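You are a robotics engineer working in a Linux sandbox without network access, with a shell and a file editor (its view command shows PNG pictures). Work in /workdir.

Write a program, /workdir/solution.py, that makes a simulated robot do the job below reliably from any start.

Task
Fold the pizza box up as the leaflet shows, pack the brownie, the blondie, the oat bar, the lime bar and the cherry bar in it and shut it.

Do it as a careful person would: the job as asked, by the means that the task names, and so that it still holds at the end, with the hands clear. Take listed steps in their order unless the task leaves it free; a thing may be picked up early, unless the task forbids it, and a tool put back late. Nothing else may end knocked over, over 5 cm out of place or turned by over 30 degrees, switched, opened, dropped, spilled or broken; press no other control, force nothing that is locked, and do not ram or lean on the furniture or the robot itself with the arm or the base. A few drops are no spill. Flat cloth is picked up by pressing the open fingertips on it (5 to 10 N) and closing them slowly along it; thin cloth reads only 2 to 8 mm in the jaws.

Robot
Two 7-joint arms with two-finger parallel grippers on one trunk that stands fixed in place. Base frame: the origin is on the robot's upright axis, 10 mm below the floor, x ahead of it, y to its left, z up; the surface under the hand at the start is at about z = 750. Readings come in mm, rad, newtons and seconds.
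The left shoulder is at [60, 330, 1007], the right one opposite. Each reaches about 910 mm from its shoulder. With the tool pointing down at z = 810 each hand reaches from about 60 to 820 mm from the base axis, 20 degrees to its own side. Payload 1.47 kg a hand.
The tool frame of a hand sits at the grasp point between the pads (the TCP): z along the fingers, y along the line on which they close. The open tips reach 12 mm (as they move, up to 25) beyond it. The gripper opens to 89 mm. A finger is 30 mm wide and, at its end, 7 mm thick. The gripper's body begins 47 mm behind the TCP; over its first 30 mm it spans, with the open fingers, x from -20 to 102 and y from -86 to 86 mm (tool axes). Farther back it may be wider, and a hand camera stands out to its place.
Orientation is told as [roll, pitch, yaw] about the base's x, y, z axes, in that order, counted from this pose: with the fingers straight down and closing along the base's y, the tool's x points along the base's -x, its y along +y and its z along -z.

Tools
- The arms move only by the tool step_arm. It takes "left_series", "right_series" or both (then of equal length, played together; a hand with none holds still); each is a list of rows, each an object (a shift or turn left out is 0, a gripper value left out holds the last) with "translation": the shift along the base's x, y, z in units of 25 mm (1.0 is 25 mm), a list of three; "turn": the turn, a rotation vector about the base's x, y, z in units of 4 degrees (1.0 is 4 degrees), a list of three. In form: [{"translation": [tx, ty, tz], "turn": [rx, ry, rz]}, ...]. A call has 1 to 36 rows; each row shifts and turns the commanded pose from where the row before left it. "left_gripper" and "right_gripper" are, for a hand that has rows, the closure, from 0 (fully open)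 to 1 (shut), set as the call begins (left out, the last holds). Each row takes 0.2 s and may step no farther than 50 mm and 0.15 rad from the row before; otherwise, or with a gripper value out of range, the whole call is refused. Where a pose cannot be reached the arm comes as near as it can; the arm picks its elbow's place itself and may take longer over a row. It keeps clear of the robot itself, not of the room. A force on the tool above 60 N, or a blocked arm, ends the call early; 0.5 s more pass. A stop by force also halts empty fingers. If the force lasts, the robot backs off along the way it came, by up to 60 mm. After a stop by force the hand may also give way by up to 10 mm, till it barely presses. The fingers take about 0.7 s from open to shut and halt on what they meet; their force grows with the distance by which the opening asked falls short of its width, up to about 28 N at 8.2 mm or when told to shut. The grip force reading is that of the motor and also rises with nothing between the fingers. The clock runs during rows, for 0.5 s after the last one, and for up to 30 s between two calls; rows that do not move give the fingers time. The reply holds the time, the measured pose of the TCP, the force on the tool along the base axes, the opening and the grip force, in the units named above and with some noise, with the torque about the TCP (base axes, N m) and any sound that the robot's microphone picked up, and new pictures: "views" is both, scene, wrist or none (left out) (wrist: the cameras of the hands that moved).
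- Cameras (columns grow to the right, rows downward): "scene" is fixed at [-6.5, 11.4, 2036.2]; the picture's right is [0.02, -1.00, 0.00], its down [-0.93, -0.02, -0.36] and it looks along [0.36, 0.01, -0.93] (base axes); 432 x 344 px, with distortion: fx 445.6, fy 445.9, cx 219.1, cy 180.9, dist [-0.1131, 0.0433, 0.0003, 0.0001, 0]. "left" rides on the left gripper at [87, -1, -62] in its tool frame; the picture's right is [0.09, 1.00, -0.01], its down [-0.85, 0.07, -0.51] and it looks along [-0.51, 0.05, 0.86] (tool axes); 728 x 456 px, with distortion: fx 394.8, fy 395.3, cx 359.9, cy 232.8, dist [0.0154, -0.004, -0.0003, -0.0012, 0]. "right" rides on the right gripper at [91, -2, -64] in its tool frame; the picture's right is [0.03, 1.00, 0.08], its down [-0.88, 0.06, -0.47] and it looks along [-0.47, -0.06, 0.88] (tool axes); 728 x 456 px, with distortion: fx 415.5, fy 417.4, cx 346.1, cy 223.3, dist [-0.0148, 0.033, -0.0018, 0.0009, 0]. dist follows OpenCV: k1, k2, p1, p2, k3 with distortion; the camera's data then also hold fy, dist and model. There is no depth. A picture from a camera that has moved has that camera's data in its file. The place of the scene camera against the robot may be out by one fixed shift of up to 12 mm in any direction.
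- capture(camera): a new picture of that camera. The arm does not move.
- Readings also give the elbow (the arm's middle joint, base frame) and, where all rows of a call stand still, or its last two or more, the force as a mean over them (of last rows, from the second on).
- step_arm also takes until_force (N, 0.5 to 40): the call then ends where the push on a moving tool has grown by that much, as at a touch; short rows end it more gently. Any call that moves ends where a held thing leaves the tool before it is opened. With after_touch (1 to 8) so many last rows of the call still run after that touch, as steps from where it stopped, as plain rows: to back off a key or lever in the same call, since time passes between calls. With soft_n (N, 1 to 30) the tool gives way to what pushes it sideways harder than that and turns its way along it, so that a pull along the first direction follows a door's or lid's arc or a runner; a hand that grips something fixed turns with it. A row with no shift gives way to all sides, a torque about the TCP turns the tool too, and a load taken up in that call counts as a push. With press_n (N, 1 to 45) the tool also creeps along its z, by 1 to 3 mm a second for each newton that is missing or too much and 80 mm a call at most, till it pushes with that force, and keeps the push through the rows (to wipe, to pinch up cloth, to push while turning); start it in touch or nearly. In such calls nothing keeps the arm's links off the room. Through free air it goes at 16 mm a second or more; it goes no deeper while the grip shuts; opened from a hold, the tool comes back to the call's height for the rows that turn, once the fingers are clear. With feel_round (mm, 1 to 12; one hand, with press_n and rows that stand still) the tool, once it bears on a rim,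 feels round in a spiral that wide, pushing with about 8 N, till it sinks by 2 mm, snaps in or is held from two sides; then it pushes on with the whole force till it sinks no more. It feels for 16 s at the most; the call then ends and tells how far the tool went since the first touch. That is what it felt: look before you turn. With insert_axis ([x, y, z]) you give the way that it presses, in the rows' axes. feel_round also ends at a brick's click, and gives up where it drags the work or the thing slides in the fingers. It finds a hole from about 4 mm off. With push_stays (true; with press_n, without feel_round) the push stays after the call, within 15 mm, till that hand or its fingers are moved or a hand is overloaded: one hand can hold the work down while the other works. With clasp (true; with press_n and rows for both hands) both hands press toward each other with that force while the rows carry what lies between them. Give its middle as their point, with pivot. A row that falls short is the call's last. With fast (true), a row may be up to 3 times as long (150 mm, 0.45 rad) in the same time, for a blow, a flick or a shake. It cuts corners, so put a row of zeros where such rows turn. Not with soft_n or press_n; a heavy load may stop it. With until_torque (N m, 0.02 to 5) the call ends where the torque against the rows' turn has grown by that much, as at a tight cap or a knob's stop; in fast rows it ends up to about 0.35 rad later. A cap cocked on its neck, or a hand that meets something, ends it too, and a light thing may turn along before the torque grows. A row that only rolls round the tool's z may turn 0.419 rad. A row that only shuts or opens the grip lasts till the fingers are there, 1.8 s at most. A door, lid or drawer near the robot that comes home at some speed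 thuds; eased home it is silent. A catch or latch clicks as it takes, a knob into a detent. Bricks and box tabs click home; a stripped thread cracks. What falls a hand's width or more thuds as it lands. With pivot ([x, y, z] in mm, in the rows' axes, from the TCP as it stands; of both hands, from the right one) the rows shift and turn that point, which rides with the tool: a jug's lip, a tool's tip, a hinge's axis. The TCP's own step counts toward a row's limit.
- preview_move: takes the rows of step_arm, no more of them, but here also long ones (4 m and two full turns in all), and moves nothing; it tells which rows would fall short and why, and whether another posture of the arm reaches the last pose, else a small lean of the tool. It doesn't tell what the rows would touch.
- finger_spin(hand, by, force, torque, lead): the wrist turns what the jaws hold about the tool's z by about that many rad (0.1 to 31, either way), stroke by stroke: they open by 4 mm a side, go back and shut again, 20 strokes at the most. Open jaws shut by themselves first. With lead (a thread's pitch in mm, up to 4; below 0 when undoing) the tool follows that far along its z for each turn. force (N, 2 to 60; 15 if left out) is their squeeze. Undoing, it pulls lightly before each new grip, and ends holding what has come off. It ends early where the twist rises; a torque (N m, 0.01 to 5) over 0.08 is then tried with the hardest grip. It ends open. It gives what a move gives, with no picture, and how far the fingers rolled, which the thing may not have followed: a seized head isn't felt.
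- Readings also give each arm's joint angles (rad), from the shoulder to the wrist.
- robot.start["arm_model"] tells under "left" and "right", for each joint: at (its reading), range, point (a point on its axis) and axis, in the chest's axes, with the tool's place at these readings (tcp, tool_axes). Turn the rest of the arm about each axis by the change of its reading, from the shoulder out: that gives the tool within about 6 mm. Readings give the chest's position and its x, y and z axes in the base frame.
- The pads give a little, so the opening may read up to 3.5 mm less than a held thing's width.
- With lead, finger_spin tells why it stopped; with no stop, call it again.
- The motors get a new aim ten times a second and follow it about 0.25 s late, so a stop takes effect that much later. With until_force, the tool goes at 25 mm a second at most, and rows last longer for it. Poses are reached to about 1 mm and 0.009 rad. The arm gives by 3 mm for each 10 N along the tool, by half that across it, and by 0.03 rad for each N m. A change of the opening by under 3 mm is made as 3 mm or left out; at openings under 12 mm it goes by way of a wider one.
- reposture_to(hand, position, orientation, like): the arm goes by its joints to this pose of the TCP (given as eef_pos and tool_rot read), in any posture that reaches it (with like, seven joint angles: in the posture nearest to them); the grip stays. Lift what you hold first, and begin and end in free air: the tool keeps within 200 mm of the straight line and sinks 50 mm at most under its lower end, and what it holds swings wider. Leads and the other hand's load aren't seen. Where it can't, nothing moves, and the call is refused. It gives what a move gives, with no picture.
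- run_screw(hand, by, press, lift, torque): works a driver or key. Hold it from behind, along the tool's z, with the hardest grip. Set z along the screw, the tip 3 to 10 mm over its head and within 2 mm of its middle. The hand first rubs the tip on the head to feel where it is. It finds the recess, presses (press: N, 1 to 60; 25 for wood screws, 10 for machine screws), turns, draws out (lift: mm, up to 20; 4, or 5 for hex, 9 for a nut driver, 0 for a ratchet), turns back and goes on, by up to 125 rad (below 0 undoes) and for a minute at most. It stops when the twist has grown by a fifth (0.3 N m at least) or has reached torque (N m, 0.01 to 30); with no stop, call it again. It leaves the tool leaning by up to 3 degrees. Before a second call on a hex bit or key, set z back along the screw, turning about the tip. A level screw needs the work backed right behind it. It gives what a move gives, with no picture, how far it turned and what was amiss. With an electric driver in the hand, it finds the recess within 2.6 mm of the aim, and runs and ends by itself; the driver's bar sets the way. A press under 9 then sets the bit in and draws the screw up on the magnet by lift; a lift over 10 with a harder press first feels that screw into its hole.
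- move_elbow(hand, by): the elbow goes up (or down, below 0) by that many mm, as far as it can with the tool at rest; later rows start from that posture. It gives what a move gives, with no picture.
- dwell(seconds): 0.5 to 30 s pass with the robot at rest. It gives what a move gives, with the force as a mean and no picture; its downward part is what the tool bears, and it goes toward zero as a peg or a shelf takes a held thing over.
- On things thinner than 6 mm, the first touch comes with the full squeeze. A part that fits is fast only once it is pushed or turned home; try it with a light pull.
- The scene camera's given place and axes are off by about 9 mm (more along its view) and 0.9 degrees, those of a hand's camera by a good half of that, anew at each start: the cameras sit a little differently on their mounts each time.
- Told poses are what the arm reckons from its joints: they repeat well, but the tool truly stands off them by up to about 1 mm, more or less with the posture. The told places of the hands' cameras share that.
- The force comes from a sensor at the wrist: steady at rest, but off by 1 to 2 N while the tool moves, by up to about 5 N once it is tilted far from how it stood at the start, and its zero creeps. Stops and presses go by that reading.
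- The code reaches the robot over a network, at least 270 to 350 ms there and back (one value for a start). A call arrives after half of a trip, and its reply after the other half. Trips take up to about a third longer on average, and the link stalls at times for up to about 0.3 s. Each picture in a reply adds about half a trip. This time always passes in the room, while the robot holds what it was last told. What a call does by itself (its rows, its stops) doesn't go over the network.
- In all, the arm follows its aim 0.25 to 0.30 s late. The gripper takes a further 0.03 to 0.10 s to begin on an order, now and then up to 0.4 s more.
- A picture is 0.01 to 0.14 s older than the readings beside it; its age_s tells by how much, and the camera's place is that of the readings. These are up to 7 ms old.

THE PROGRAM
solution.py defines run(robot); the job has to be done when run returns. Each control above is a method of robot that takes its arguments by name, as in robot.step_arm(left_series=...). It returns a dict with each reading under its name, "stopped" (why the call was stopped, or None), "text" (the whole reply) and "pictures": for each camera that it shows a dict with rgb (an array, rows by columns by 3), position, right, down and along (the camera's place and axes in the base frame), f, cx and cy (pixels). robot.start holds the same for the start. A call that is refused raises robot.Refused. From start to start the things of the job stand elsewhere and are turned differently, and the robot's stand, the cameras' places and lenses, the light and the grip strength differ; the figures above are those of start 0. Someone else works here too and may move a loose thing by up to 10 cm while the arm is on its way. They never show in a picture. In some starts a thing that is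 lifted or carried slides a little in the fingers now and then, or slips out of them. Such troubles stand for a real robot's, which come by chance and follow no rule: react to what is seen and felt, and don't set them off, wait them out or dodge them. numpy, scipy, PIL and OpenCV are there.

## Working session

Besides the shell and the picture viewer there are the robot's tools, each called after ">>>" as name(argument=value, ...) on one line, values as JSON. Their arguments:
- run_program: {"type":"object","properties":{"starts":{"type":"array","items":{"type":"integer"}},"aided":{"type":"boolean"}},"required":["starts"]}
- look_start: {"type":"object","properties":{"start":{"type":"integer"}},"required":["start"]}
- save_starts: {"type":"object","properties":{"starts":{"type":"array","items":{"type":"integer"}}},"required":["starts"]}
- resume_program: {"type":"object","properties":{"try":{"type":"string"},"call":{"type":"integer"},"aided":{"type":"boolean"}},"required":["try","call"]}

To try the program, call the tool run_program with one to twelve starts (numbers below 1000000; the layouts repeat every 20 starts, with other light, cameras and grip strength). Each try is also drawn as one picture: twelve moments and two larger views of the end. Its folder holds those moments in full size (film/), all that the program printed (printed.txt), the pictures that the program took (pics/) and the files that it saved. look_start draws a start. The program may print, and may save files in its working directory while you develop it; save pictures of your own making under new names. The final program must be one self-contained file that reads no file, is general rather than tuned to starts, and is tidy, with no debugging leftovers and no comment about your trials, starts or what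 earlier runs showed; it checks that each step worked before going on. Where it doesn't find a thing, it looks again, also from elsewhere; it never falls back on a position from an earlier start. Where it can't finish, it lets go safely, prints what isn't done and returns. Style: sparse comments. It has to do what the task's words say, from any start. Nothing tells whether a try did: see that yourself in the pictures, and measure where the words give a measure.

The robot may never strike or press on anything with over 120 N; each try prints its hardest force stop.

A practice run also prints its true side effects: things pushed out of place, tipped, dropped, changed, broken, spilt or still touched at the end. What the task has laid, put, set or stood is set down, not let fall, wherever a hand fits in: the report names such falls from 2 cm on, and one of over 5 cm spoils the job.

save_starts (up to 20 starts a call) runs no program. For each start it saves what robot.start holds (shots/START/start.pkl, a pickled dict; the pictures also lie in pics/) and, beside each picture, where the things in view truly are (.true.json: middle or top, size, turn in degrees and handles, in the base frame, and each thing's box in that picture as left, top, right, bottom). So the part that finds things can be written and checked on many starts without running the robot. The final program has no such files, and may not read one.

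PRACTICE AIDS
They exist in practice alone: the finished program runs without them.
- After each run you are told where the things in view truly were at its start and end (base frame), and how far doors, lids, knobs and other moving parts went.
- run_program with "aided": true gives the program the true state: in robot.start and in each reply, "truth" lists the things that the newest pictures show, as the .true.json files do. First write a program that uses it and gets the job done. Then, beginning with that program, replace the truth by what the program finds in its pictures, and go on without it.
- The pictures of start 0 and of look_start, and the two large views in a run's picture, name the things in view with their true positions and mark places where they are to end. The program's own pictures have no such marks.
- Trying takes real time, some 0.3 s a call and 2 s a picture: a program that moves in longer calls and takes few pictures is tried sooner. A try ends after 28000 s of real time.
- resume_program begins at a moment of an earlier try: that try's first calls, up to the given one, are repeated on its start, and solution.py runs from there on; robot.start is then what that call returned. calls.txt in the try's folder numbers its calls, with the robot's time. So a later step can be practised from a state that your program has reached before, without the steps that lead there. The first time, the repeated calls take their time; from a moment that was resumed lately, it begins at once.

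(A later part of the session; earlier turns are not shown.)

```bash
cd /workdir && cat dev/pack.py && cat dev/bars.py
```

```text
BARS = 5
SLOTS = [(-31, 5), (31, 5), (-31, -47), (31, -47), (0, 58), *product((-35, -31, 0, 31, 35), range(-50, 55, 4))]
CARRY = 70
WATCH = {'left': vec(550, 340, 1100, 3, 10, 255), 'right': vec(520, -420, 1100, 3, -12, -255)}


def hand_points(opening):
    """Corners of the fingers, the gripper's body and its camera, in tool axes."""
    tip, half = tip_reach(opening), opening / 2
    parts = [(x, half + out, tip - back) for x in (-15, 0, 15) for out, back in ((0, 0), (7, 0), (9, 15), (16, 22), (22, 40))]
    parts += [(x, half + 42, -47) for x in (-20, 20)] + [(x, 25, z) for x, z in ((102, -47), (120, -80), (-45, -110))]
    return np.array([(x, s * y, z) for x, y, z in parts for s in (-1, 1)])


class Grasp:
    """A hold on two sides of a bar; the hand may lean about its closing line, away from its camera."""

    def __init__(self, hand, bar, yaw, lean):
        self.hand, self.bar, self.yaw, self.lean = hand, bar, yaw, lean
        self.opening = bar.size[0] + 14

    def pose(self, place, yaw):
        """The pose that holds the bar level with its foot at place."""
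        return Frame(*place, yaw).pose((-4 * sind(self.lean), 0, 4 + 15 * sind(self.lean)), lean=(self.lean, 0),
                                       opening=self.bar.size[0])

    def above(self, height):
        return self.pose(self.bar.place + (0, 0, height), self.yaw)


class Job(Folding):
    def __init__(self, robot):
        super().__init__(robot)
        self.contents, self.under_way = [], False

    @property
    def packed(self):
        return [Block(*self.box.world(place), self.box.yaw + yaw, size) for place, yaw, size in self.contents]

    def count_in(self, bar):
        self.contents.append((self.box.local(bar.place), bar.frame.yaw - self.box.yaw, bar.size))
        self.under_way = False

    def bar_at(self, views, spot):
        """The bar near this spot, on the slab or on the table."""
        high, low = (fit_bar(views, vec(*spot[:2], self.box.origin[2] + foot)) for foot in (SLAB_HEIGHT, 0))
        in_line = abs(self.slab.frame.local(high.place)[0]) < 42
        return high if high.quality - low.quality > (-0.2 if in_line else 0.1) else low

    def loose_bars(self, attempt):
        x, aside = ((430, 210), (500, 130), (460, 320))[attempt % 3]
        self.arms.park({hand: vec(x, aside * s, 1070, 9, 0, 0) for hand, s in SIGN.items()}, FULL_OPEN)
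        views, bars, missing = self.locate(), [], BARS - len(self.packed)
        for view in views:
            view.tray = self.box
        near = (self.slab.distance(TABLE) < 170) & (self.leaflet.local(lifted(TABLE, 0))[..., 0] < -10)
        for spot in bar_spots(views, self.slab, near & ~covered(self.box, self.folds, 10), missing + 4):
            bar = self.bar_at(views, spot)
            if bar.quality > 0.5 and inside_tray(self.box, bar.place) < 0 and all(other.distance(bar.place) > 10 for other in bars):
                bars.append(bar)
        return sorted(bars, key=lambda bar: -bar.quality)[:missing]

    def glance(self):
        """Looks whether the box has been moved; a small shift is put down to the poorer view."""
        before = self.box
        with suppress(Failure):
            self.locate(doubt=0.08)
        if np.linalg.norm(self.box.origin - before.origin) < 8:
            self.box = before

    def newcomer(self, hand):
        """Looks into the box from above for a bar that isn't counted yet."""
        a = self.arms
        a.both({**WATCH, hand: Frame(*self.box.origin, a.aim[hand][5]).pose((35, 0, 200), lean=(20, 0))})
        self.glance()
        return bar_in_tray(*self.look([hand]), self.box, self.packed)

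    def clearance(self, grasp, bars):
        pose = grasp.above(0)
        points = pose[:3] + hand_points(grasp.opening) @ axes_of(pose).T
        x, y, z = self.box.local(points).T
        rim_height = 53 + np.maximum(0, y - FLOOR_Y) * self.lid_height() / 260
        gaps = [0.5 * z - self.leaflet.local(points)[:, 0] - 8,
                np.max([np.abs(x) - 90, np.abs(y - 110) - 205, z - rim_height, inside_tray(self.box, points)], 0) - 3]
        gaps += [np.maximum(bar.distance(points), 3 * (points[:, 2] - bar.place[2] - bar.size[2]))
                 for bar in bars if bar is not grasp.bar]
        return np.min(gaps)

    def choose_grasp(self, wanted, bars):
        a, options = self.arms, [(-np.inf, 0, None)]
        for bar, (hand, s), quarter, lean in product(wanted, SIGN.items(), range(4), (0, 10, 18, 26, 34)):
            azimuth = a.azimuth(hand, bar.place)
            twist = (s * (bar.frame.yaw + 90 * quarter - azimuth)) % 360
            grasp = Grasp(hand, bar, azimuth + s * twist, lean)
            pose = grasp.above(0)
            stretch = np.linalg.norm(pose[:2] - 260 * axes_of(pose)[:2, 2] - a.shoulder(hand))
            gap = self.clearance(grasp, bars)
            if 25 < twist < 325 and stretch < 695 and gap > -3:
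                options.append((min(gap, 10) - lean / 8 - stretch / 100 - abs(twist - 180) / 300, len(options), grasp))
        return max(options)[2]

    def free_slot(self):
        bars, taken = self.packed, vec(*product((-23, 0, 23), repeat=2), *product((-34, 34), (-15, 0, 15)))

        def room(slot):
            return min([2] + [bar.distance(self.box.world(lifted(taken + slot, 0))).min() for bar in bars])

        slot = max(SLOTS, key=room)
        if room(slot) < -2:
            raise Failure('no place is free in the box')
        return slot

    def squeeze(self, grasp):
        """Shuts the fingers in small steps till they hold the bar lightly; a soft bar gets three touches at most."""
        a, touches = self.arms, 0
        for opening in grasp.bar.size[0] + np.arange(3.2, -9, -1.3):
            force = a.grip(grasp.hand, opening)
            if force > 0.25:
                force = np.median([force, a.grip(grasp.hand, opening), a.grip(grasp.hand, opening)])
            self.note('grip %.1f:%.1f' % (opening - grasp.bar.size[0], force))
            touches += force > 0.45
            if force > 1.7 or touches == 3:
                return
            a.grip(grasp.hand, opening + 3.1)
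        raise Failure('the fingers found no bar')

    def holds(self, hand):
        return self.arms.last[hand + '_grasp_force'] > 0.45

    def pick(self, grasp):
        a, hand, F = self.arms, grasp.hand, self.box
        midway = F.world((*np.clip(F.local(grasp.bar.place)[:2], -150, (110, 150)), 230))
        a.both({**WATCH, hand: grasp.pose(midway, grasp.yaw)}, openings={hand: grasp.opening})
        a.move(hand, grasp.above(150), grasp.above(60))
        if inside_tray(F, grasp.bar.place) < 0:
            bar = self.bar_at(self.look(tray=F), grasp.bar.place)
            self.note('hover', bar=bar)
            if bar.quality < 0.5 or np.linalg.norm((bar.place - grasp.bar.place)[:2]) > 12:
                raise Failure('the bar is no longer where it was seen')
            grasp.yaw += wrap(bar.frame.yaw - grasp.yaw, 90)
            grasp.bar = bar
        a.move(hand, grasp.above(28))
        a.settle(hand)
        a.move(hand, grasp.above(0), until_force=4)
        self.squeeze(grasp)

    def set_down(self, grasp, place, yaw):
        a, hand = self.arms, grasp.hand
        a.move(hand, grasp.pose(place + (0, 0, 62), yaw), grasp.pose(place + (0, 0, 33), yaw), step=12)
        a.settle(hand)
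        a.move(hand, grasp.pose(place, yaw), touch=True, until_force=6)
        self.note('set')
        if a.measured(hand)[2] - grasp.pose(place, yaw)[2] > 8 or not self.holds(hand):
            raise Failure('the bar was not set down')
        a.grip(hand, a.opening(hand) + 8)
        a.move(hand, grasp.pose(place + (0, 0, 37), yaw), step=10)
        a.move(hand, grasp.pose(place + (0, 0, 127), yaw))

    def carry_in(self, grasp, x, y):
        a, hand, F = self.arms, grasp.hand, self.box
        off_lid = grasp.lean > 5 and y > 10
        yaw = (270 if off_lid else 90) if hand == self.rear else (-90 if off_lid else -270)
        start = F.local(grasp.bar.place)
        a.move(hand, grasp.above(CARRY - start[2]), grasp.pose(F.world((min(start[0], 170), 0, CARRY)), grasp.yaw), step=20)
        turns = np.linspace(grasp.yaw, F.yaw + F.mirror * yaw, 6)
        a.move(hand, *[grasp.pose(F.world((x, min(y, 10), CARRY)), t) for t in turns],
               grasp.pose(F.world((x, y, CARRY)), turns[-1]), step=20)
        self.glance()
        self.set_down(grasp, self.box.world((x, y, CARD)), self.box.yaw + F.mirror * yaw)

    def pack_bar(self, attempt):
        def astray(bar):
            return np.abs(self.box.local(bar.place)[:2] - slot).max() + abs(wrap(bar.frame.yaw - self.box.yaw, 90)) / 4 > 8

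        a, slot, outside = self.arms, self.free_slot(), self.loose_bars(attempt)
        stray = self.under_way and len(outside + self.packed) < BARS and self.newcomer(self.front)
        grasp = self.choose_grasp([stray] if stray else outside, outside + self.packed)
        if stray and not (grasp and astray(stray)):
            return self.count_in(stray)
        if not grasp:
            raise Failure('no bar can be reached' if outside else 'no more bars are to be seen')
        self.pick(grasp)
        self.under_way = True
        try:
            self.carry_in(grasp, *slot)
        except Failure:
            if self.holds(grasp.hand):
                self.lift(grasp.hand)
                a.move(grasp.hand, grasp.above(80), step=20)
                self.set_down(grasp, grasp.bar.place, grasp.yaw)
            raise
        seen = self.newcomer(grasp.hand)
        self.note('packed' if seen else 'UNSEEN', bar=seen)
        if seen and astray(seen):
            raise Failure('the bar lies off its place')
        self.count_in(Block(*self.box.world((*slot, CARD)), self.box.yaw, grasp.bar.size))


SLAB_HEIGHT, BAR_HEIGHT = 12.0, 22.0
SQUARE = vec((1, -1), (1, 1), (-1, 1), (-1, -1)) / 2


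class Block:
    """An upright cuboid: a bar, or the top of the slab."""

    def __init__(self, x, y, z, yaw, size):
        self.frame, self.size = Frame(x, y, z, yaw), vec(*size)
        self.place, self.quality = self.frame.origin, 0.0

    def footprint(self, margin=0.0):
        return self.frame.world(lifted(SQUARE * (self.size[:2] + 2 * margin), 0))[:, :2]

    def distance(self, points):
        return np.max(np.abs(self.frame.local(lifted(points[..., :2], 0))[..., :2]) - self.size[:2] / 2, -1)

    def silhouette(self, view):
        """Points of the visible outline, as fractions of the size, and the outward normals in the picture."""
        corners = np.vstack([lifted(SQUARE, 0), lifted(SQUARE, 1)])
        uv = view.project(self.frame.world(corners * self.size))
        hull = cv2.convexHull(np.float32(uv), returnPoints=False)[:, 0]
        points, normals = [np.zeros((0, 3))], [np.zeros((0, 2))]
        for a, b in zip(hull, np.roll(hull, -1)):
            count = int(min(np.linalg.norm(uv[b] - uv[a]) / view.scale(self.place) / 4, 60))
            points.append(np.linspace(corners[a], corners[b], count + 2)[1:-1])
            normals.append(np.tile(unit((uv[b] - uv[a])[::-1] * (1, -1)), (count, 1)))
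        points, normals = np.vstack(points), np.vstack(normals)
        seen = view.shows(self.frame.world(points * self.size))
        return points[seen], normals[seen]


def fit_block(views, images, make, prior, spread, reach, contrast):
    """Fits the numbers from which make builds a block to the edges in the images."""

    def misses(x):
        block = make(*x)
        return np.concatenate([np.sum((view.project(block.frame.world(points * block.size)) - found) * normals, 1)
                               for view, points, normals, found, _ in marks])

    def residuals(x, scale):
        m = misses(x)
        return np.r_[weight * m / np.hypot(m, scale), (x - prior) / spread]

    x = prior = vec(*prior)
    for span in (reach, reach * 0.7, reach * 0.4, 2.5):
        block, marks = make(*x), []
        for view, image in zip(views, images):
            points, normals = block.silhouette(view)
            at = block.frame.world(points * block.size)
            marks.append((view, points, normals, *edges(image, view.project(at), normals, np.maximum(3, span * view.scale(at)))))
        weight = np.clip(np.concatenate([m[4] for m in marks]) / contrast - 0.3, 0, 1)
        x = least_squares(residuals, x, args=(span * 0.5,), method='lm', ftol=1e-3).x
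    block = make(*x)
    tolerance = np.concatenate([np.full(len(m[1]), max(1.0, 1.3 * m[0].scale(block.place))) for m in marks])
    block.quality = np.sum(weight * (np.abs(misses(x)) < tolerance)) / (len(weight) + 8)
    return block


def fit_bar(views, place):
    def make(x, y, yaw, width, height):
        return Block(x, y, place[2], yaw, (width, width, height))

    images = [cake(view.rgb) for view in views]
    fits = [fit_block(views, images, make, (*place[:2], yaw, 43.5, BAR_HEIGHT), (40, 40, 90, 2.5, 2.5), 10, 15) for yaw in (0, 30, 60)]
    return max(fits, key=lambda bar: bar.quality)


def bar_spots(views, slab, allowed, count):
    """The places that look most like a bar from above: warmer or darker than the slab or the table under them."""
    def excess(measure):
        field = from_above(views, slab.place[2] + BAR_HEIGHT / 2, measure)
        return field - np.where(on_slab, np.percentile(field[on_slab], 25), np.median(field[allowed & (field != 0)]))

    on_slab = slab.distance(TABLE) < -10
    cakes = np.float32(np.clip(np.maximum(5 * excess(hue), excess(lambda rgb: -light(rgb))), 0, 1))
    soft = cv2.blur(cakes, (3, 3))
    ring = [np.roll(soft, (round(9 * cosd(a)), round(9 * sind(a))), (0, 1)) for a in range(0, 360, 20)]
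    score = (cv2.blur(cakes, (11, 11)) - np.percentile(ring, (30, 75), axis=0).mean(0)) * allowed
    spots = []
    while len(spots) < count and score.max() > 0.08:
        spots.append(TABLE.reshape(-1, 2)[score.argmax()])
        score[np.linalg.norm(TABLE - spots[-1], axis=-1) < 38] = 0
    return spots


def bar_in_tray(view, box, known):
    """The bar, other than the known ones, that a view from above shows in the box: four edges round a hue unlike the card's."""
    def colours(points):
        return cv2.GaussianBlur(np.log(sample(view.rgb, view.project(points)) + 4), (0, 0), 0.8)

    grid = np.stack(np.mgrid[-110.0:111, -110.0:111], -1)
    cells = grid[46:-46, 46:-40]
    places = box.world(lifted(cells, CARD))
    vacant = np.all([bar.distance(places) > 15 for bar in known], 0)
    card, options = np.median(colours(box.world(lifted(rim(SQUARE * 150, 5)[0][None], CARD)))[0], 0), []
    for yaw in range(-45, 45, 5):
        spin = turn([0, 0, yaw])[:2, :2]
        tops = box.world(lifted(grid @ spin.T, CARD + BAR_HEIGHT))
        image = colours(tops)
        score = cv2.blur(np.tanh(np.std(image - card, -1) / 0.07) * view.shows(tops), (41, 41))
        for axis, (along, across) in enumerate((((33, 1), (5, 1)), ((1, 33), (1, 5)))):
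            step = np.linalg.norm(cv2.blur(np.gradient(image, axis=axis), along), axis=-1)
            step += cv2.dilate(step, np.ones(across))
            step /= step + 0.1
            score *= (np.roll(step, 22, axis) * np.roll(step, -22, axis)) ** 0.25
        score = sample(score, (cells @ spin + 110)[..., ::-1]) * vacant
        options.append((score.max(), *places.reshape(-1, 3)[score.argmax()], box.yaw + box.mirror * yaw))
    return Block(*max(options)[1:], (46, 46, BAR_HEIGHT)) if max(options)[0] > 0.48 else None


def find_slab(views, box):
    def make(x, y, yaw, length, width):
        return Block(x, y, z, yaw, (width, length, 0))

    z = box.origin[2] + SLAB_HEIGHT
    rough = search(views, z, lambda rgb: 5 * light(rgb), [SQUARE * (74, 420)], blur=1.0,
                   allowed=TABLE[..., 0] > box.origin[0])
    return fit_block(views, [light(view.rgb) for view in views], make, (*rough.origin[:2], rough.yaw, 420, 74),
                     (30, 30, 10, 30, 3), 30, 0.1)
```

```bash
cd /workdir && cat runs/137_start128/printed.txt; ls runs/137_start128; ls runs/137_start128/pics | tail -40; cat runs/137_start130/printed.txt
```

```text
pack bar 2: the bar was not set down
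pack bar 2: stopped in row 1 (left hand): the force on the tool changed by as much as was asked; the commanded pose now lies on the row's line, as far along as the tool got
pack bar 2: stopped in row 1 (left hand): the force on the tool changed by as much as was asked; the commanded pose now lies on the row's line, as far along as the tool got
pack bar 2: stopped in row 1 (left hand): the force on the tool changed by as much as was asked; the commanded pose now lies on the row's line, as far along as the tool got
pack bar 2: stopped in row 1 (left hand): the force on the tool changed by as much as was asked; the commanded pose now lies on the row's line, as far along as the tool got
Not done: pack bar 2, pack bar 3, pack bar 4, pack bar 5, shut the lid
calls.txt
film
film.png
pics
printed.txt
solution.py
502_right.json
502_right.png
503_scene.json
503_scene.png
514_left.json
514_left.png
515_right.json
515_right.png
516_scene.json
516_scene.png
519_left.json
519_left.png
520_right.json
520_right.png
521_scene.json
521_scene.png
524_left.json
524_left.png
525_right.json
525_right.png
526_scene.json
526_scene.png
537_left.json
537_left.png
538_right.json
538_right.png
539_scene.json
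539_scene.png
541_left.json
541_left.png
542_right.json
542_right.png
543_scene.json
543_scene.png
546_left.json
546_left.png
547_right.json
547_right.png
548_scene.json
548_scene.png
The box is folded, packed and shut.
```

```bash
cd /workdir; tail -130 runs/137_start128/calls.txt | cut -c1-220; cat /tmp/m.py; ls runs/137_start128/pics | grep png | tail -50 | tr '\n' ' '
```

```text
386 834.8 s capture
387 835.3 s capture
388 843.8 s step_arm
389 844.9 s step_arm
390 845.4 s capture
391 845.9 s capture
392 846.4 s capture
393 856.8 s step_arm
394 859.3 s step_arm
395 859.6 s capture
396 860.1 s capture
397 860.7 s capture
398 862.4 s step_arm
399 864.4 s step_arm
400 865.6 s step_arm
401 867.2 s step_arm
402 868.4 s step_arm
403 869.4 s step_arm
404 870.4 s step_arm
405 871.5 s step_arm
406 872.8 s step_arm
407 873.8 s step_arm
408 874.8 s step_arm
409 876.4 s step_arm
410 877.6 s step_arm
411 878.5 s step_arm
412 879.6 s step_arm
413 880.7 s step_arm
414 884.9 s step_arm
415 888.4 s step_arm
416 888.7 s capture
417 889.2 s capture
418 889.7 s capture
419 891.6 s step_arm
420 893.7 s step_arm
421 894.8 s step_arm
422 899.3 s step_arm
423 900.3 s step_arm
424 901.6 s step_arm
425 909.4 s step_arm
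426 910.7 s reposture_to
427 911.8 s reposture_to
428 913.5 s step_arm
429 913.8 s capture
430 914.4 s capture
431 914.9 s capture
432 919.1 s step_arm
433 919.5 s capture
434 920.0 s capture
435 920.5 s capture
436 931.2 s step_arm
437 933.4 s step_arm
438 933.8 s capture
439 934.3 s capture
440 934.9 s capture
441 936.6 s step_arm
442 938.7 s step_arm
443 939.8 s step_arm
444 941.0 s step_arm
445 942.1 s step_arm
446 946.6 s step_arm
447 954.5 s step_arm
448 955.7 s reposture_to
449 957.0 s reposture_to
450 958.7 s step_arm
451 959.0 s capture
452 959.4 s capture
453 960.0 s capture
454 964.6 s step_arm
455 965.6 s reposture_to
456 966.7 s reposture_to
457 967.0 s capture
458 967.5 s capture
459 968.0 s capture
460 978.3 s step_arm
461 980.4 s step_arm
462 980.8 s capture
463 981.2 s capture
464 981.7 s capture
465 983.4 s step_arm
466 985.4 s step_arm
467 986.5 s step_arm
468 987.7 s step_arm
469 989.0 s step_arm
470 993.5 s step_arm
471 1001.3 s step_arm
472 1002.5 s reposture_to
473 1003.8 s reposture_to
474 1005.5 s step_arm
475 1005.9 s capture
476 1006.4 s capture
477 1006.9 s capture
478 1010.4 s step_arm
479 1011.7 s reposture_to
480 1012.0 s capture
481 1012.5 s capture
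482 1013.0 s capture
483 1023.4 s step_arm
484 1025.5 s step_arm
485 1025.8 s capture
486 1026.3 s capture
487 1026.8 s capture
488 1029.0 s step_arm
489 1031.2 s step_arm
490 1032.2 s step_arm
491 1033.4 s step_arm
492 1035.5 s step_arm
493 1039.9 s step_arm
494 1047.7 s step_arm
495 1049.1 s reposture_to
496 1050.2 s reposture_to
497 1051.9 s step_arm
498 1052.2 s capture
499 1052.8 s capture
500 1053.2 s capture
501 1058.4 s step_arm
502 1058.8 s capture
503 1059.3 s capture
504 1059.8 s capture
505 1070.9 s step_arm
506 1072.9 s step_arm
507 1073.2 s capture
508 1073.8 s capture
509 1074.3 s capture
510 1075.8 s step_arm
511 1077.9 s step_arm
512 1079.3 s step_arm
513 1083.7 s step_arm
514 1084.8 s step_arm
515 1086.0 s step_arm
import cv2,sys,numpy as np
run=sys.argv[1]; ids=[int(x) for x in sys.argv[3:]]
rows=[]
for i in ids:
    ims=[]
    for k,c in enumerate(('left','right','scene')):
        im=cv2.imread(f'runs/{run}/pics/{i+k:03d}_{c}.png')
        im=cv2.resize(im,(int(im.shape[1]*280/im.shape[0]),280))
        cv2.putText(im,f'{i+k} {c}',(5,20),0,.6,(0,0,255),2); ims.append(im)
    rows.append(np.hstack(ims))
cv2.imwrite(sys.argv[2],np.vstack(rows))
416_scene.png 423_left.png 424_right.png 425_scene.png 426_right.png 429_left.png 430_right.png 431_scene.png 434_left.png 435_right.png 436_scene.png 455_left.png 456_right.png 457_scene.png 468_left.png 469_right.png 470_scene.png 472_left.png 473_right.png 474_scene.png 477_left.png 478_right.png 479_scene.png 490_left.png 491_right.png 492_scene.png 496_left.png 497_right.png 498_scene.png 501_left.png 502_right.png 503_scene.png 514_left.png 515_right.png 516_scene.png 519_left.png 520_right.png 521_scene.png 524_left.png 525_right.png 526_scene.png 537_left.png 538_right.png 539_scene.png 541_left.png 542_right.png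 543_scene.png 546_left.png 547_right.png 548_scene.png 
```

```bash
cd /workdir && cat dev/core.py && cat dev/main.py
```

```text
from contextlib import suppress
from functools import lru_cache
from itertools import product

import cv2
import numpy as np
from scipy.optimize import least_squares
from scipy.spatial.transform import Rotation

HANDS = ('left', 'right')
DOWN = np.diag([-1.0, 1.0, -1.0])
FULL_OPEN = 88.8
JOINT_GIVE = np.array([0.56, 0.95, 1.57, 1.41, 0.75, 1.03, 1.0]) * 1e-6  # rad per N mm


def vec(*a):
    return np.array(a, float)


def sind(a):
    return np.sin(np.radians(a))


def cosd(a):
    return np.cos(np.radians(a))


def turn(v):
    """Rotation matrix of a rotation vector in degrees."""
    return cv2.Rodrigues(np.radians(np.asarray(v, float)))[0]


def wrap(a, period=360.0):
    return (a + period / 2) % period - period / 2


# A pose is [x, y, z, lean_x, lean_y, yaw]: the TCP, where the tool's top leans to, and its unwrapped yaw.
def axes_of(pose):
    return turn([-pose[4], pose[3], 0]) @ turn([0, 0, pose[5]]) @ DOWN


def tip_reach(opening):
    return np.sqrt(55.0 ** 2 - (opening / 2 - 8.9) ** 2) - 30.1


class Failure(Exception):
    pass


class Frame:
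    """Table frame at a thing; with mirror -1 its y axis is flipped."""

    def __init__(self, x, y, z, yaw, mirror=1):
        self.origin, self.yaw, self.mirror = vec(x, y, z), yaw, mirror
        self.axes = turn([0, 0, yaw]) @ np.diag([1.0, mirror, 1.0])

    def world(self, p):
        return np.asarray(p, float) @ self.axes.T + self.origin

    def local(self, p):
        return (np.asarray(p, float) - self.origin) @ self.axes

    def pose(self, p, yaw=0.0, lean=(0, 0), off=(0, 0), opening=0.0):
        """Pose that puts a fingertip point at p; off is that point's offset, in this frame, for an upright tool."""
        lean = self.axes[:2, :2] @ lean
        arm = turn([-lean[1], lean[0], 0]) @ self.axes @ vec(*off, -tip_reach(opening))
        return vec(*(self.world(p) - arm), *lean, self.yaw + self.mirror * yaw)


class Arms:
    def __init__(self, robot):
        self.robot = robot
        self.last, self.level = robot.start, 750.0
        self.aim = {h: self.measured(h) for h in HANDS}

    def measured(self, hand):
        m = Rotation.from_euler('xyz', self.last[hand + '_tool_rot']).as_matrix()
        up = m[:, 2]
        lean = up[:2] / max(np.hypot(*up[:2]), 1e-9) * np.degrees(np.arctan2(np.hypot(*up[:2]), up[2]))
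        flat = turn([lean[1], -lean[0], 0]) @ m
        middle = 140 if hand == 'left' else -140
        yaw = middle + wrap(np.degrees(np.arctan2(flat[1, 0], flat[0, 0])) - middle)
        return vec(*self.last[hand + '_eef_pos'], *lean, yaw)

    def force(self, hand):
        return vec(*self.last[hand + '_wrist_force'])

    def opening(self, hand):
        return self.last[hand + '_opening']

    def tip(self, hand):
        pose = self.measured(hand)
        return pose[:3] + axes_of(pose)[:, 2] * tip_reach(self.opening(hand))

    def chain(self, hand, angles):
        """The joints' points and axes, the TCP and the tool's axes at these joint angles."""
        model = self.robot.start['arm_model'][hand]
        spin, shift, points, axes = np.eye(3), vec(*self.robot.start['chest position']), [], []
        for point, axis, at, now in zip(model['point'], model['axis'], model['at'], angles):
            points.append(spin @ point + shift)
            axes.append(spin @ axis)
            joint = turn(axes[-1] * np.degrees(now - at))
            spin, shift = joint @ spin, joint @ (shift - points[-1]) + points[-1]
        return np.array(points), np.array(axes), spin @ model['tcp'] + shift, spin @ np.transpose(model['tool_axes'])

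    def give(self, hand, force):
        """How far a force on the fingertips moves the hand off its aim, as a pose difference."""
        points, axes, tcp, _ = self.chain(hand, self.last[hand + '_joint angles'])
        jacobian = np.hstack([np.cross(axes, tcp - points), axes]).T
        load = np.r_[force, np.cross(axes_of(self.aim[hand])[:, 2] * 22, force)]
        d = jacobian @ (JOINT_GIVE * (load @ jacobian)) + load * vec(0.18, 0.18, 0.24, 3e-5, 3e-5, 3e-5)
        return vec(*d[:3], *np.degrees([d[4], -d[3], d[5]]))

    def play(self, paths, openings=None, touch=False, **options):
        """Runs equally long lists of poses, one row each. Tells whether a wanted touch ended them."""
        count = len(next(iter(paths.values())))
        for first in range(0, count, 36):
            args = dict(options)
            for hand, path in paths.items():
                rows = []
                for pose in path[first:first + 36]:
                    spin = Rotation.from_matrix(axes_of(pose) @ axes_of(self.aim[hand]).T).as_rotvec(degrees=True)
                    rows.append({'translation': ((pose[:3] - self.aim[hand][:3]) / 25).tolist(),
                                 'turn': (spin / 4).tolist()})
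                    self.aim[hand] = pose
                args[hand + '_series'] = rows
                if openings and openings.get(hand) is not None:
                    args[hand + '_gripper'] = float(np.clip(1 - openings[hand] / FULL_OPEN, 0, 1))
            self.last = self.robot.step_arm(**args)
            short = [h for h in paths if h + ' hand out of reach' in self.last['text']]
            self.aim.update({h: self.measured(h) for h in (HANDS if self.last['stopped'] else short)})
            if touch and self.last['stopped']:
                return True
            if self.last['stopped'] or short:
                raise Failure(self.last['stopped'] or 'a pose is out of reach')
        return False

    def move(self, hand, *poses, opening=None, **options):
        return self.both(*[{hand: pose} for pose in poses], openings={hand: opening}, **options)

    def grip(self, hand, opening):
        for _ in range(4):
            if not self.move(hand, self.aim[hand], opening=opening, touch=True):
                return self.last[hand + '_grasp_force']
        raise Failure(self.last['stopped'])

    def bear(self, hand, force):
        """Corrects the aim of a hand that presses down, so that it does so with this force."""
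        here = self.measured(hand)
        lag = here - self.aim[hand] + self.give(hand, vec(0, 0, force - self.force(hand)[2]))
        self.move(hand, here - lag * 33 / max(33, np.linalg.norm(lag[:3])), step=5)

    def settle(self, *hands):
        """Takes the free hands' small offsets from their aims out of the moves that follow."""
        self.aim.update({hand: self.measured(hand) for hand in hands})

    def both(self, *stations, step=40.0, openings=None, swing=25, **options):
        """Moves both hands in step through stations, each a dict of poses."""
        paths, here = {h: [] for h in stations[0]}, dict(self.aim)
        for station in stations:
            d = {h: station[h] - here[h] for h in paths}
            n = max(1, *(int(np.ceil(max(np.linalg.norm(v[:3]) / step, np.linalg.norm(v[3:]) / 7.5))) for v in d.values()))
            for h in paths:
                paths[h] += [here[h] + d[h] * i / n for i in range(1, n + 1)]
            here = station
        for earliest in (0, 6) * ('left' in paths):
            row = self.elbow_pause([self.aim['left']] + paths['left'], earliest, swing)
            if row is not None:
                if self.play({h: path[:row] for h, path in paths.items()}, openings, **options):
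                    return True
                paths = {h: path[row:] for h, path in paths.items()}
                with suppress(self.robot.Refused):
                    self.reposture('left', self.aim['left'])
        return self.play(paths, openings, **options)

    def elbow_pause(self, path, earliest, swing):
        """The row in free air at which the left elbow has to be drawn in, if the path would swing it toward the wall."""
        q = vec(*self.last['left_joint angles'])
        free = [row for row, pose in enumerate(path) if pose[2] > self.level + 108 and row >= earliest]
        for i, pose in enumerate(path if free else ()):
            points, axes, tcp, tool = self.chain('left', q)
            miss = np.r_[pose[:3] - tcp, Rotation.from_matrix(axes_of(pose) @ tool.T).as_rotvec()]
            q += miss @ np.linalg.pinv(np.hstack([np.cross(axes, tcp - points), axes]))
            if self.chain('left', q)[0][3, 1] > points[0, 1] + swing:
                return min(free, key=lambda row: abs(row - i))
        return None

    def azimuth(self, hand, p):
        d = p[:2] - self.shoulder(hand)
        return np.degrees(np.arctan2(d[1], d[0]))

    def shoulder(self, hand):
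        return self.chain(hand, [0])[0][0, :2]

    def park(self, poses, opening):
        """Goes to high poses and raises the elbows, which wander as the hands move."""
        self.both(poses, openings=dict.fromkeys(HANDS, opening))
        for hand in HANDS:
            if abs(self.last[hand + '_joint angles'][2]) > 0.1:
                with suppress(self.robot.Refused):
                    self.reposture(hand, poses[hand])

    def reposture(self, hand, pose):
        """Goes to pose with the elbow up, and no farther left than the left shoulder."""
        s, azimuth = (-1 if hand == 'left' else 1), self.azimuth(hand, pose)

        def misses(q):
            points, _, tcp, tool = self.chain(hand, q)
            out = max(0, points[3, 1] - self.shoulder('left')[1])
            return np.r_[(tcp - pose[:3]) / 30, 10 * (tool - axes_of(pose)).ravel(), q[2], out / 20, (q - guess) / 50]

        guess = vec(s * np.radians(azimuth), 0, 0, 1.9, 0, 1.2, np.radians(s * (azimuth - pose[5])) - np.pi)
        like = least_squares(misses, guess).x
        angles = Rotation.from_matrix(axes_of(pose) @ DOWN).as_euler('xyz')
        self.last = self.robot.reposture_to(hand=hand, position=pose[:3].tolist(), orientation=angles.tolist(), like=like.tolist())
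        self.aim[hand] = pose


STEPS = [('find the box', 'survey'), ('crease the sides', 'crease_sides'), ('fold the sides up', 'fold_sides'),
         ('fold the ears in', 'fold_ears'), ('fold the front wall up', 'crease_front'), ('lock the inner wall', 'lock_front'),
         ('crease the wings', 'crease_wings'), ('fold the back wall up', 'raise_back'),
         ('fold the flap in', 'fold_flap'), ('fold the wings in', 'fold_wings'),
         *[(f'pack bar {i + 1}', 'pack_bar') for i in range(BARS)], ('shut the lid', 'shut_lid')]
ATTEMPTS = 5


def carry_out(job, title, step):
    for attempt in range(ATTEMPTS):
        try:
            if attempt:
                job.recover(attempt)
            job.make_room()
            getattr(job, step)(attempt)
            return True
        except (Failure, job.robot.Refused) as error:
            print(f'{title}: {error}')
    return False


def run(robot):
    job = Job(robot)
    for i, (title, step) in enumerate(STEPS):
        if not carry_out(job, title, step):
            job.withdraw()
            print('Not done:', ', '.join(title for title, _ in STEPS[i:]))
            return
    print('The box is folded, packed and shut.')
```

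```bash
cd /workdir && python3 /tmp/m.py 137_start128 v/a.png 429 434 455 468 477 && ls runs/137_start130/pics | grep png | tail -90 | tr '\n' ' '
```

```text
325_scene.png 333_left.png 334_right.png 335_scene.png 341_left.png 342_right.png 343_scene.png 358_left.png 359_right.png 360_scene.png 362_left.png 363_right.png 364_scene.png 377_left.png 378_right.png 379_scene.png 396_left.png 397_right.png 398_scene.png 403_left.png 404_right.png 405_scene.png 408_left.png 409_right.png 410_scene.png 426_left.png 427_right.png 428_scene.png 435_left.png 436_right.png 437_scene.png 438_right.png 441_left.png 442_right.png 443_scene.png 446_left.png 447_right.png 448_scene.png 465_left.png 466_right.png 467_scene.png 474_left.png 475_right.png 476_scene.png 477_right.png 480_left.png 481_right.png 482_scene.png 485_left.png 486_right.png 487_scene.png 501_left.png 502_right.png 503_scene.png 510_left.png 511_right.png 512_scene.png 513_left.png 516_left.png 517_right.png 518_scene.png 521_left.png 522_right.png 523_scene.png 550_left.png 551_right.png 552_scene.png 559_left.png 560_right.png 561_scene.png 562_left.png 565_left.png 566_right.png 567_scene.png 570_left.png 571_right.png 572_scene.png 591_left.png 592_right.png 593_scene.png 600_left.png 601_right.png 602_scene.png 603_right.png 608_left.png 609_right.png 610_scene.png 647_left.png 648_right.png 649_scene.png 
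```

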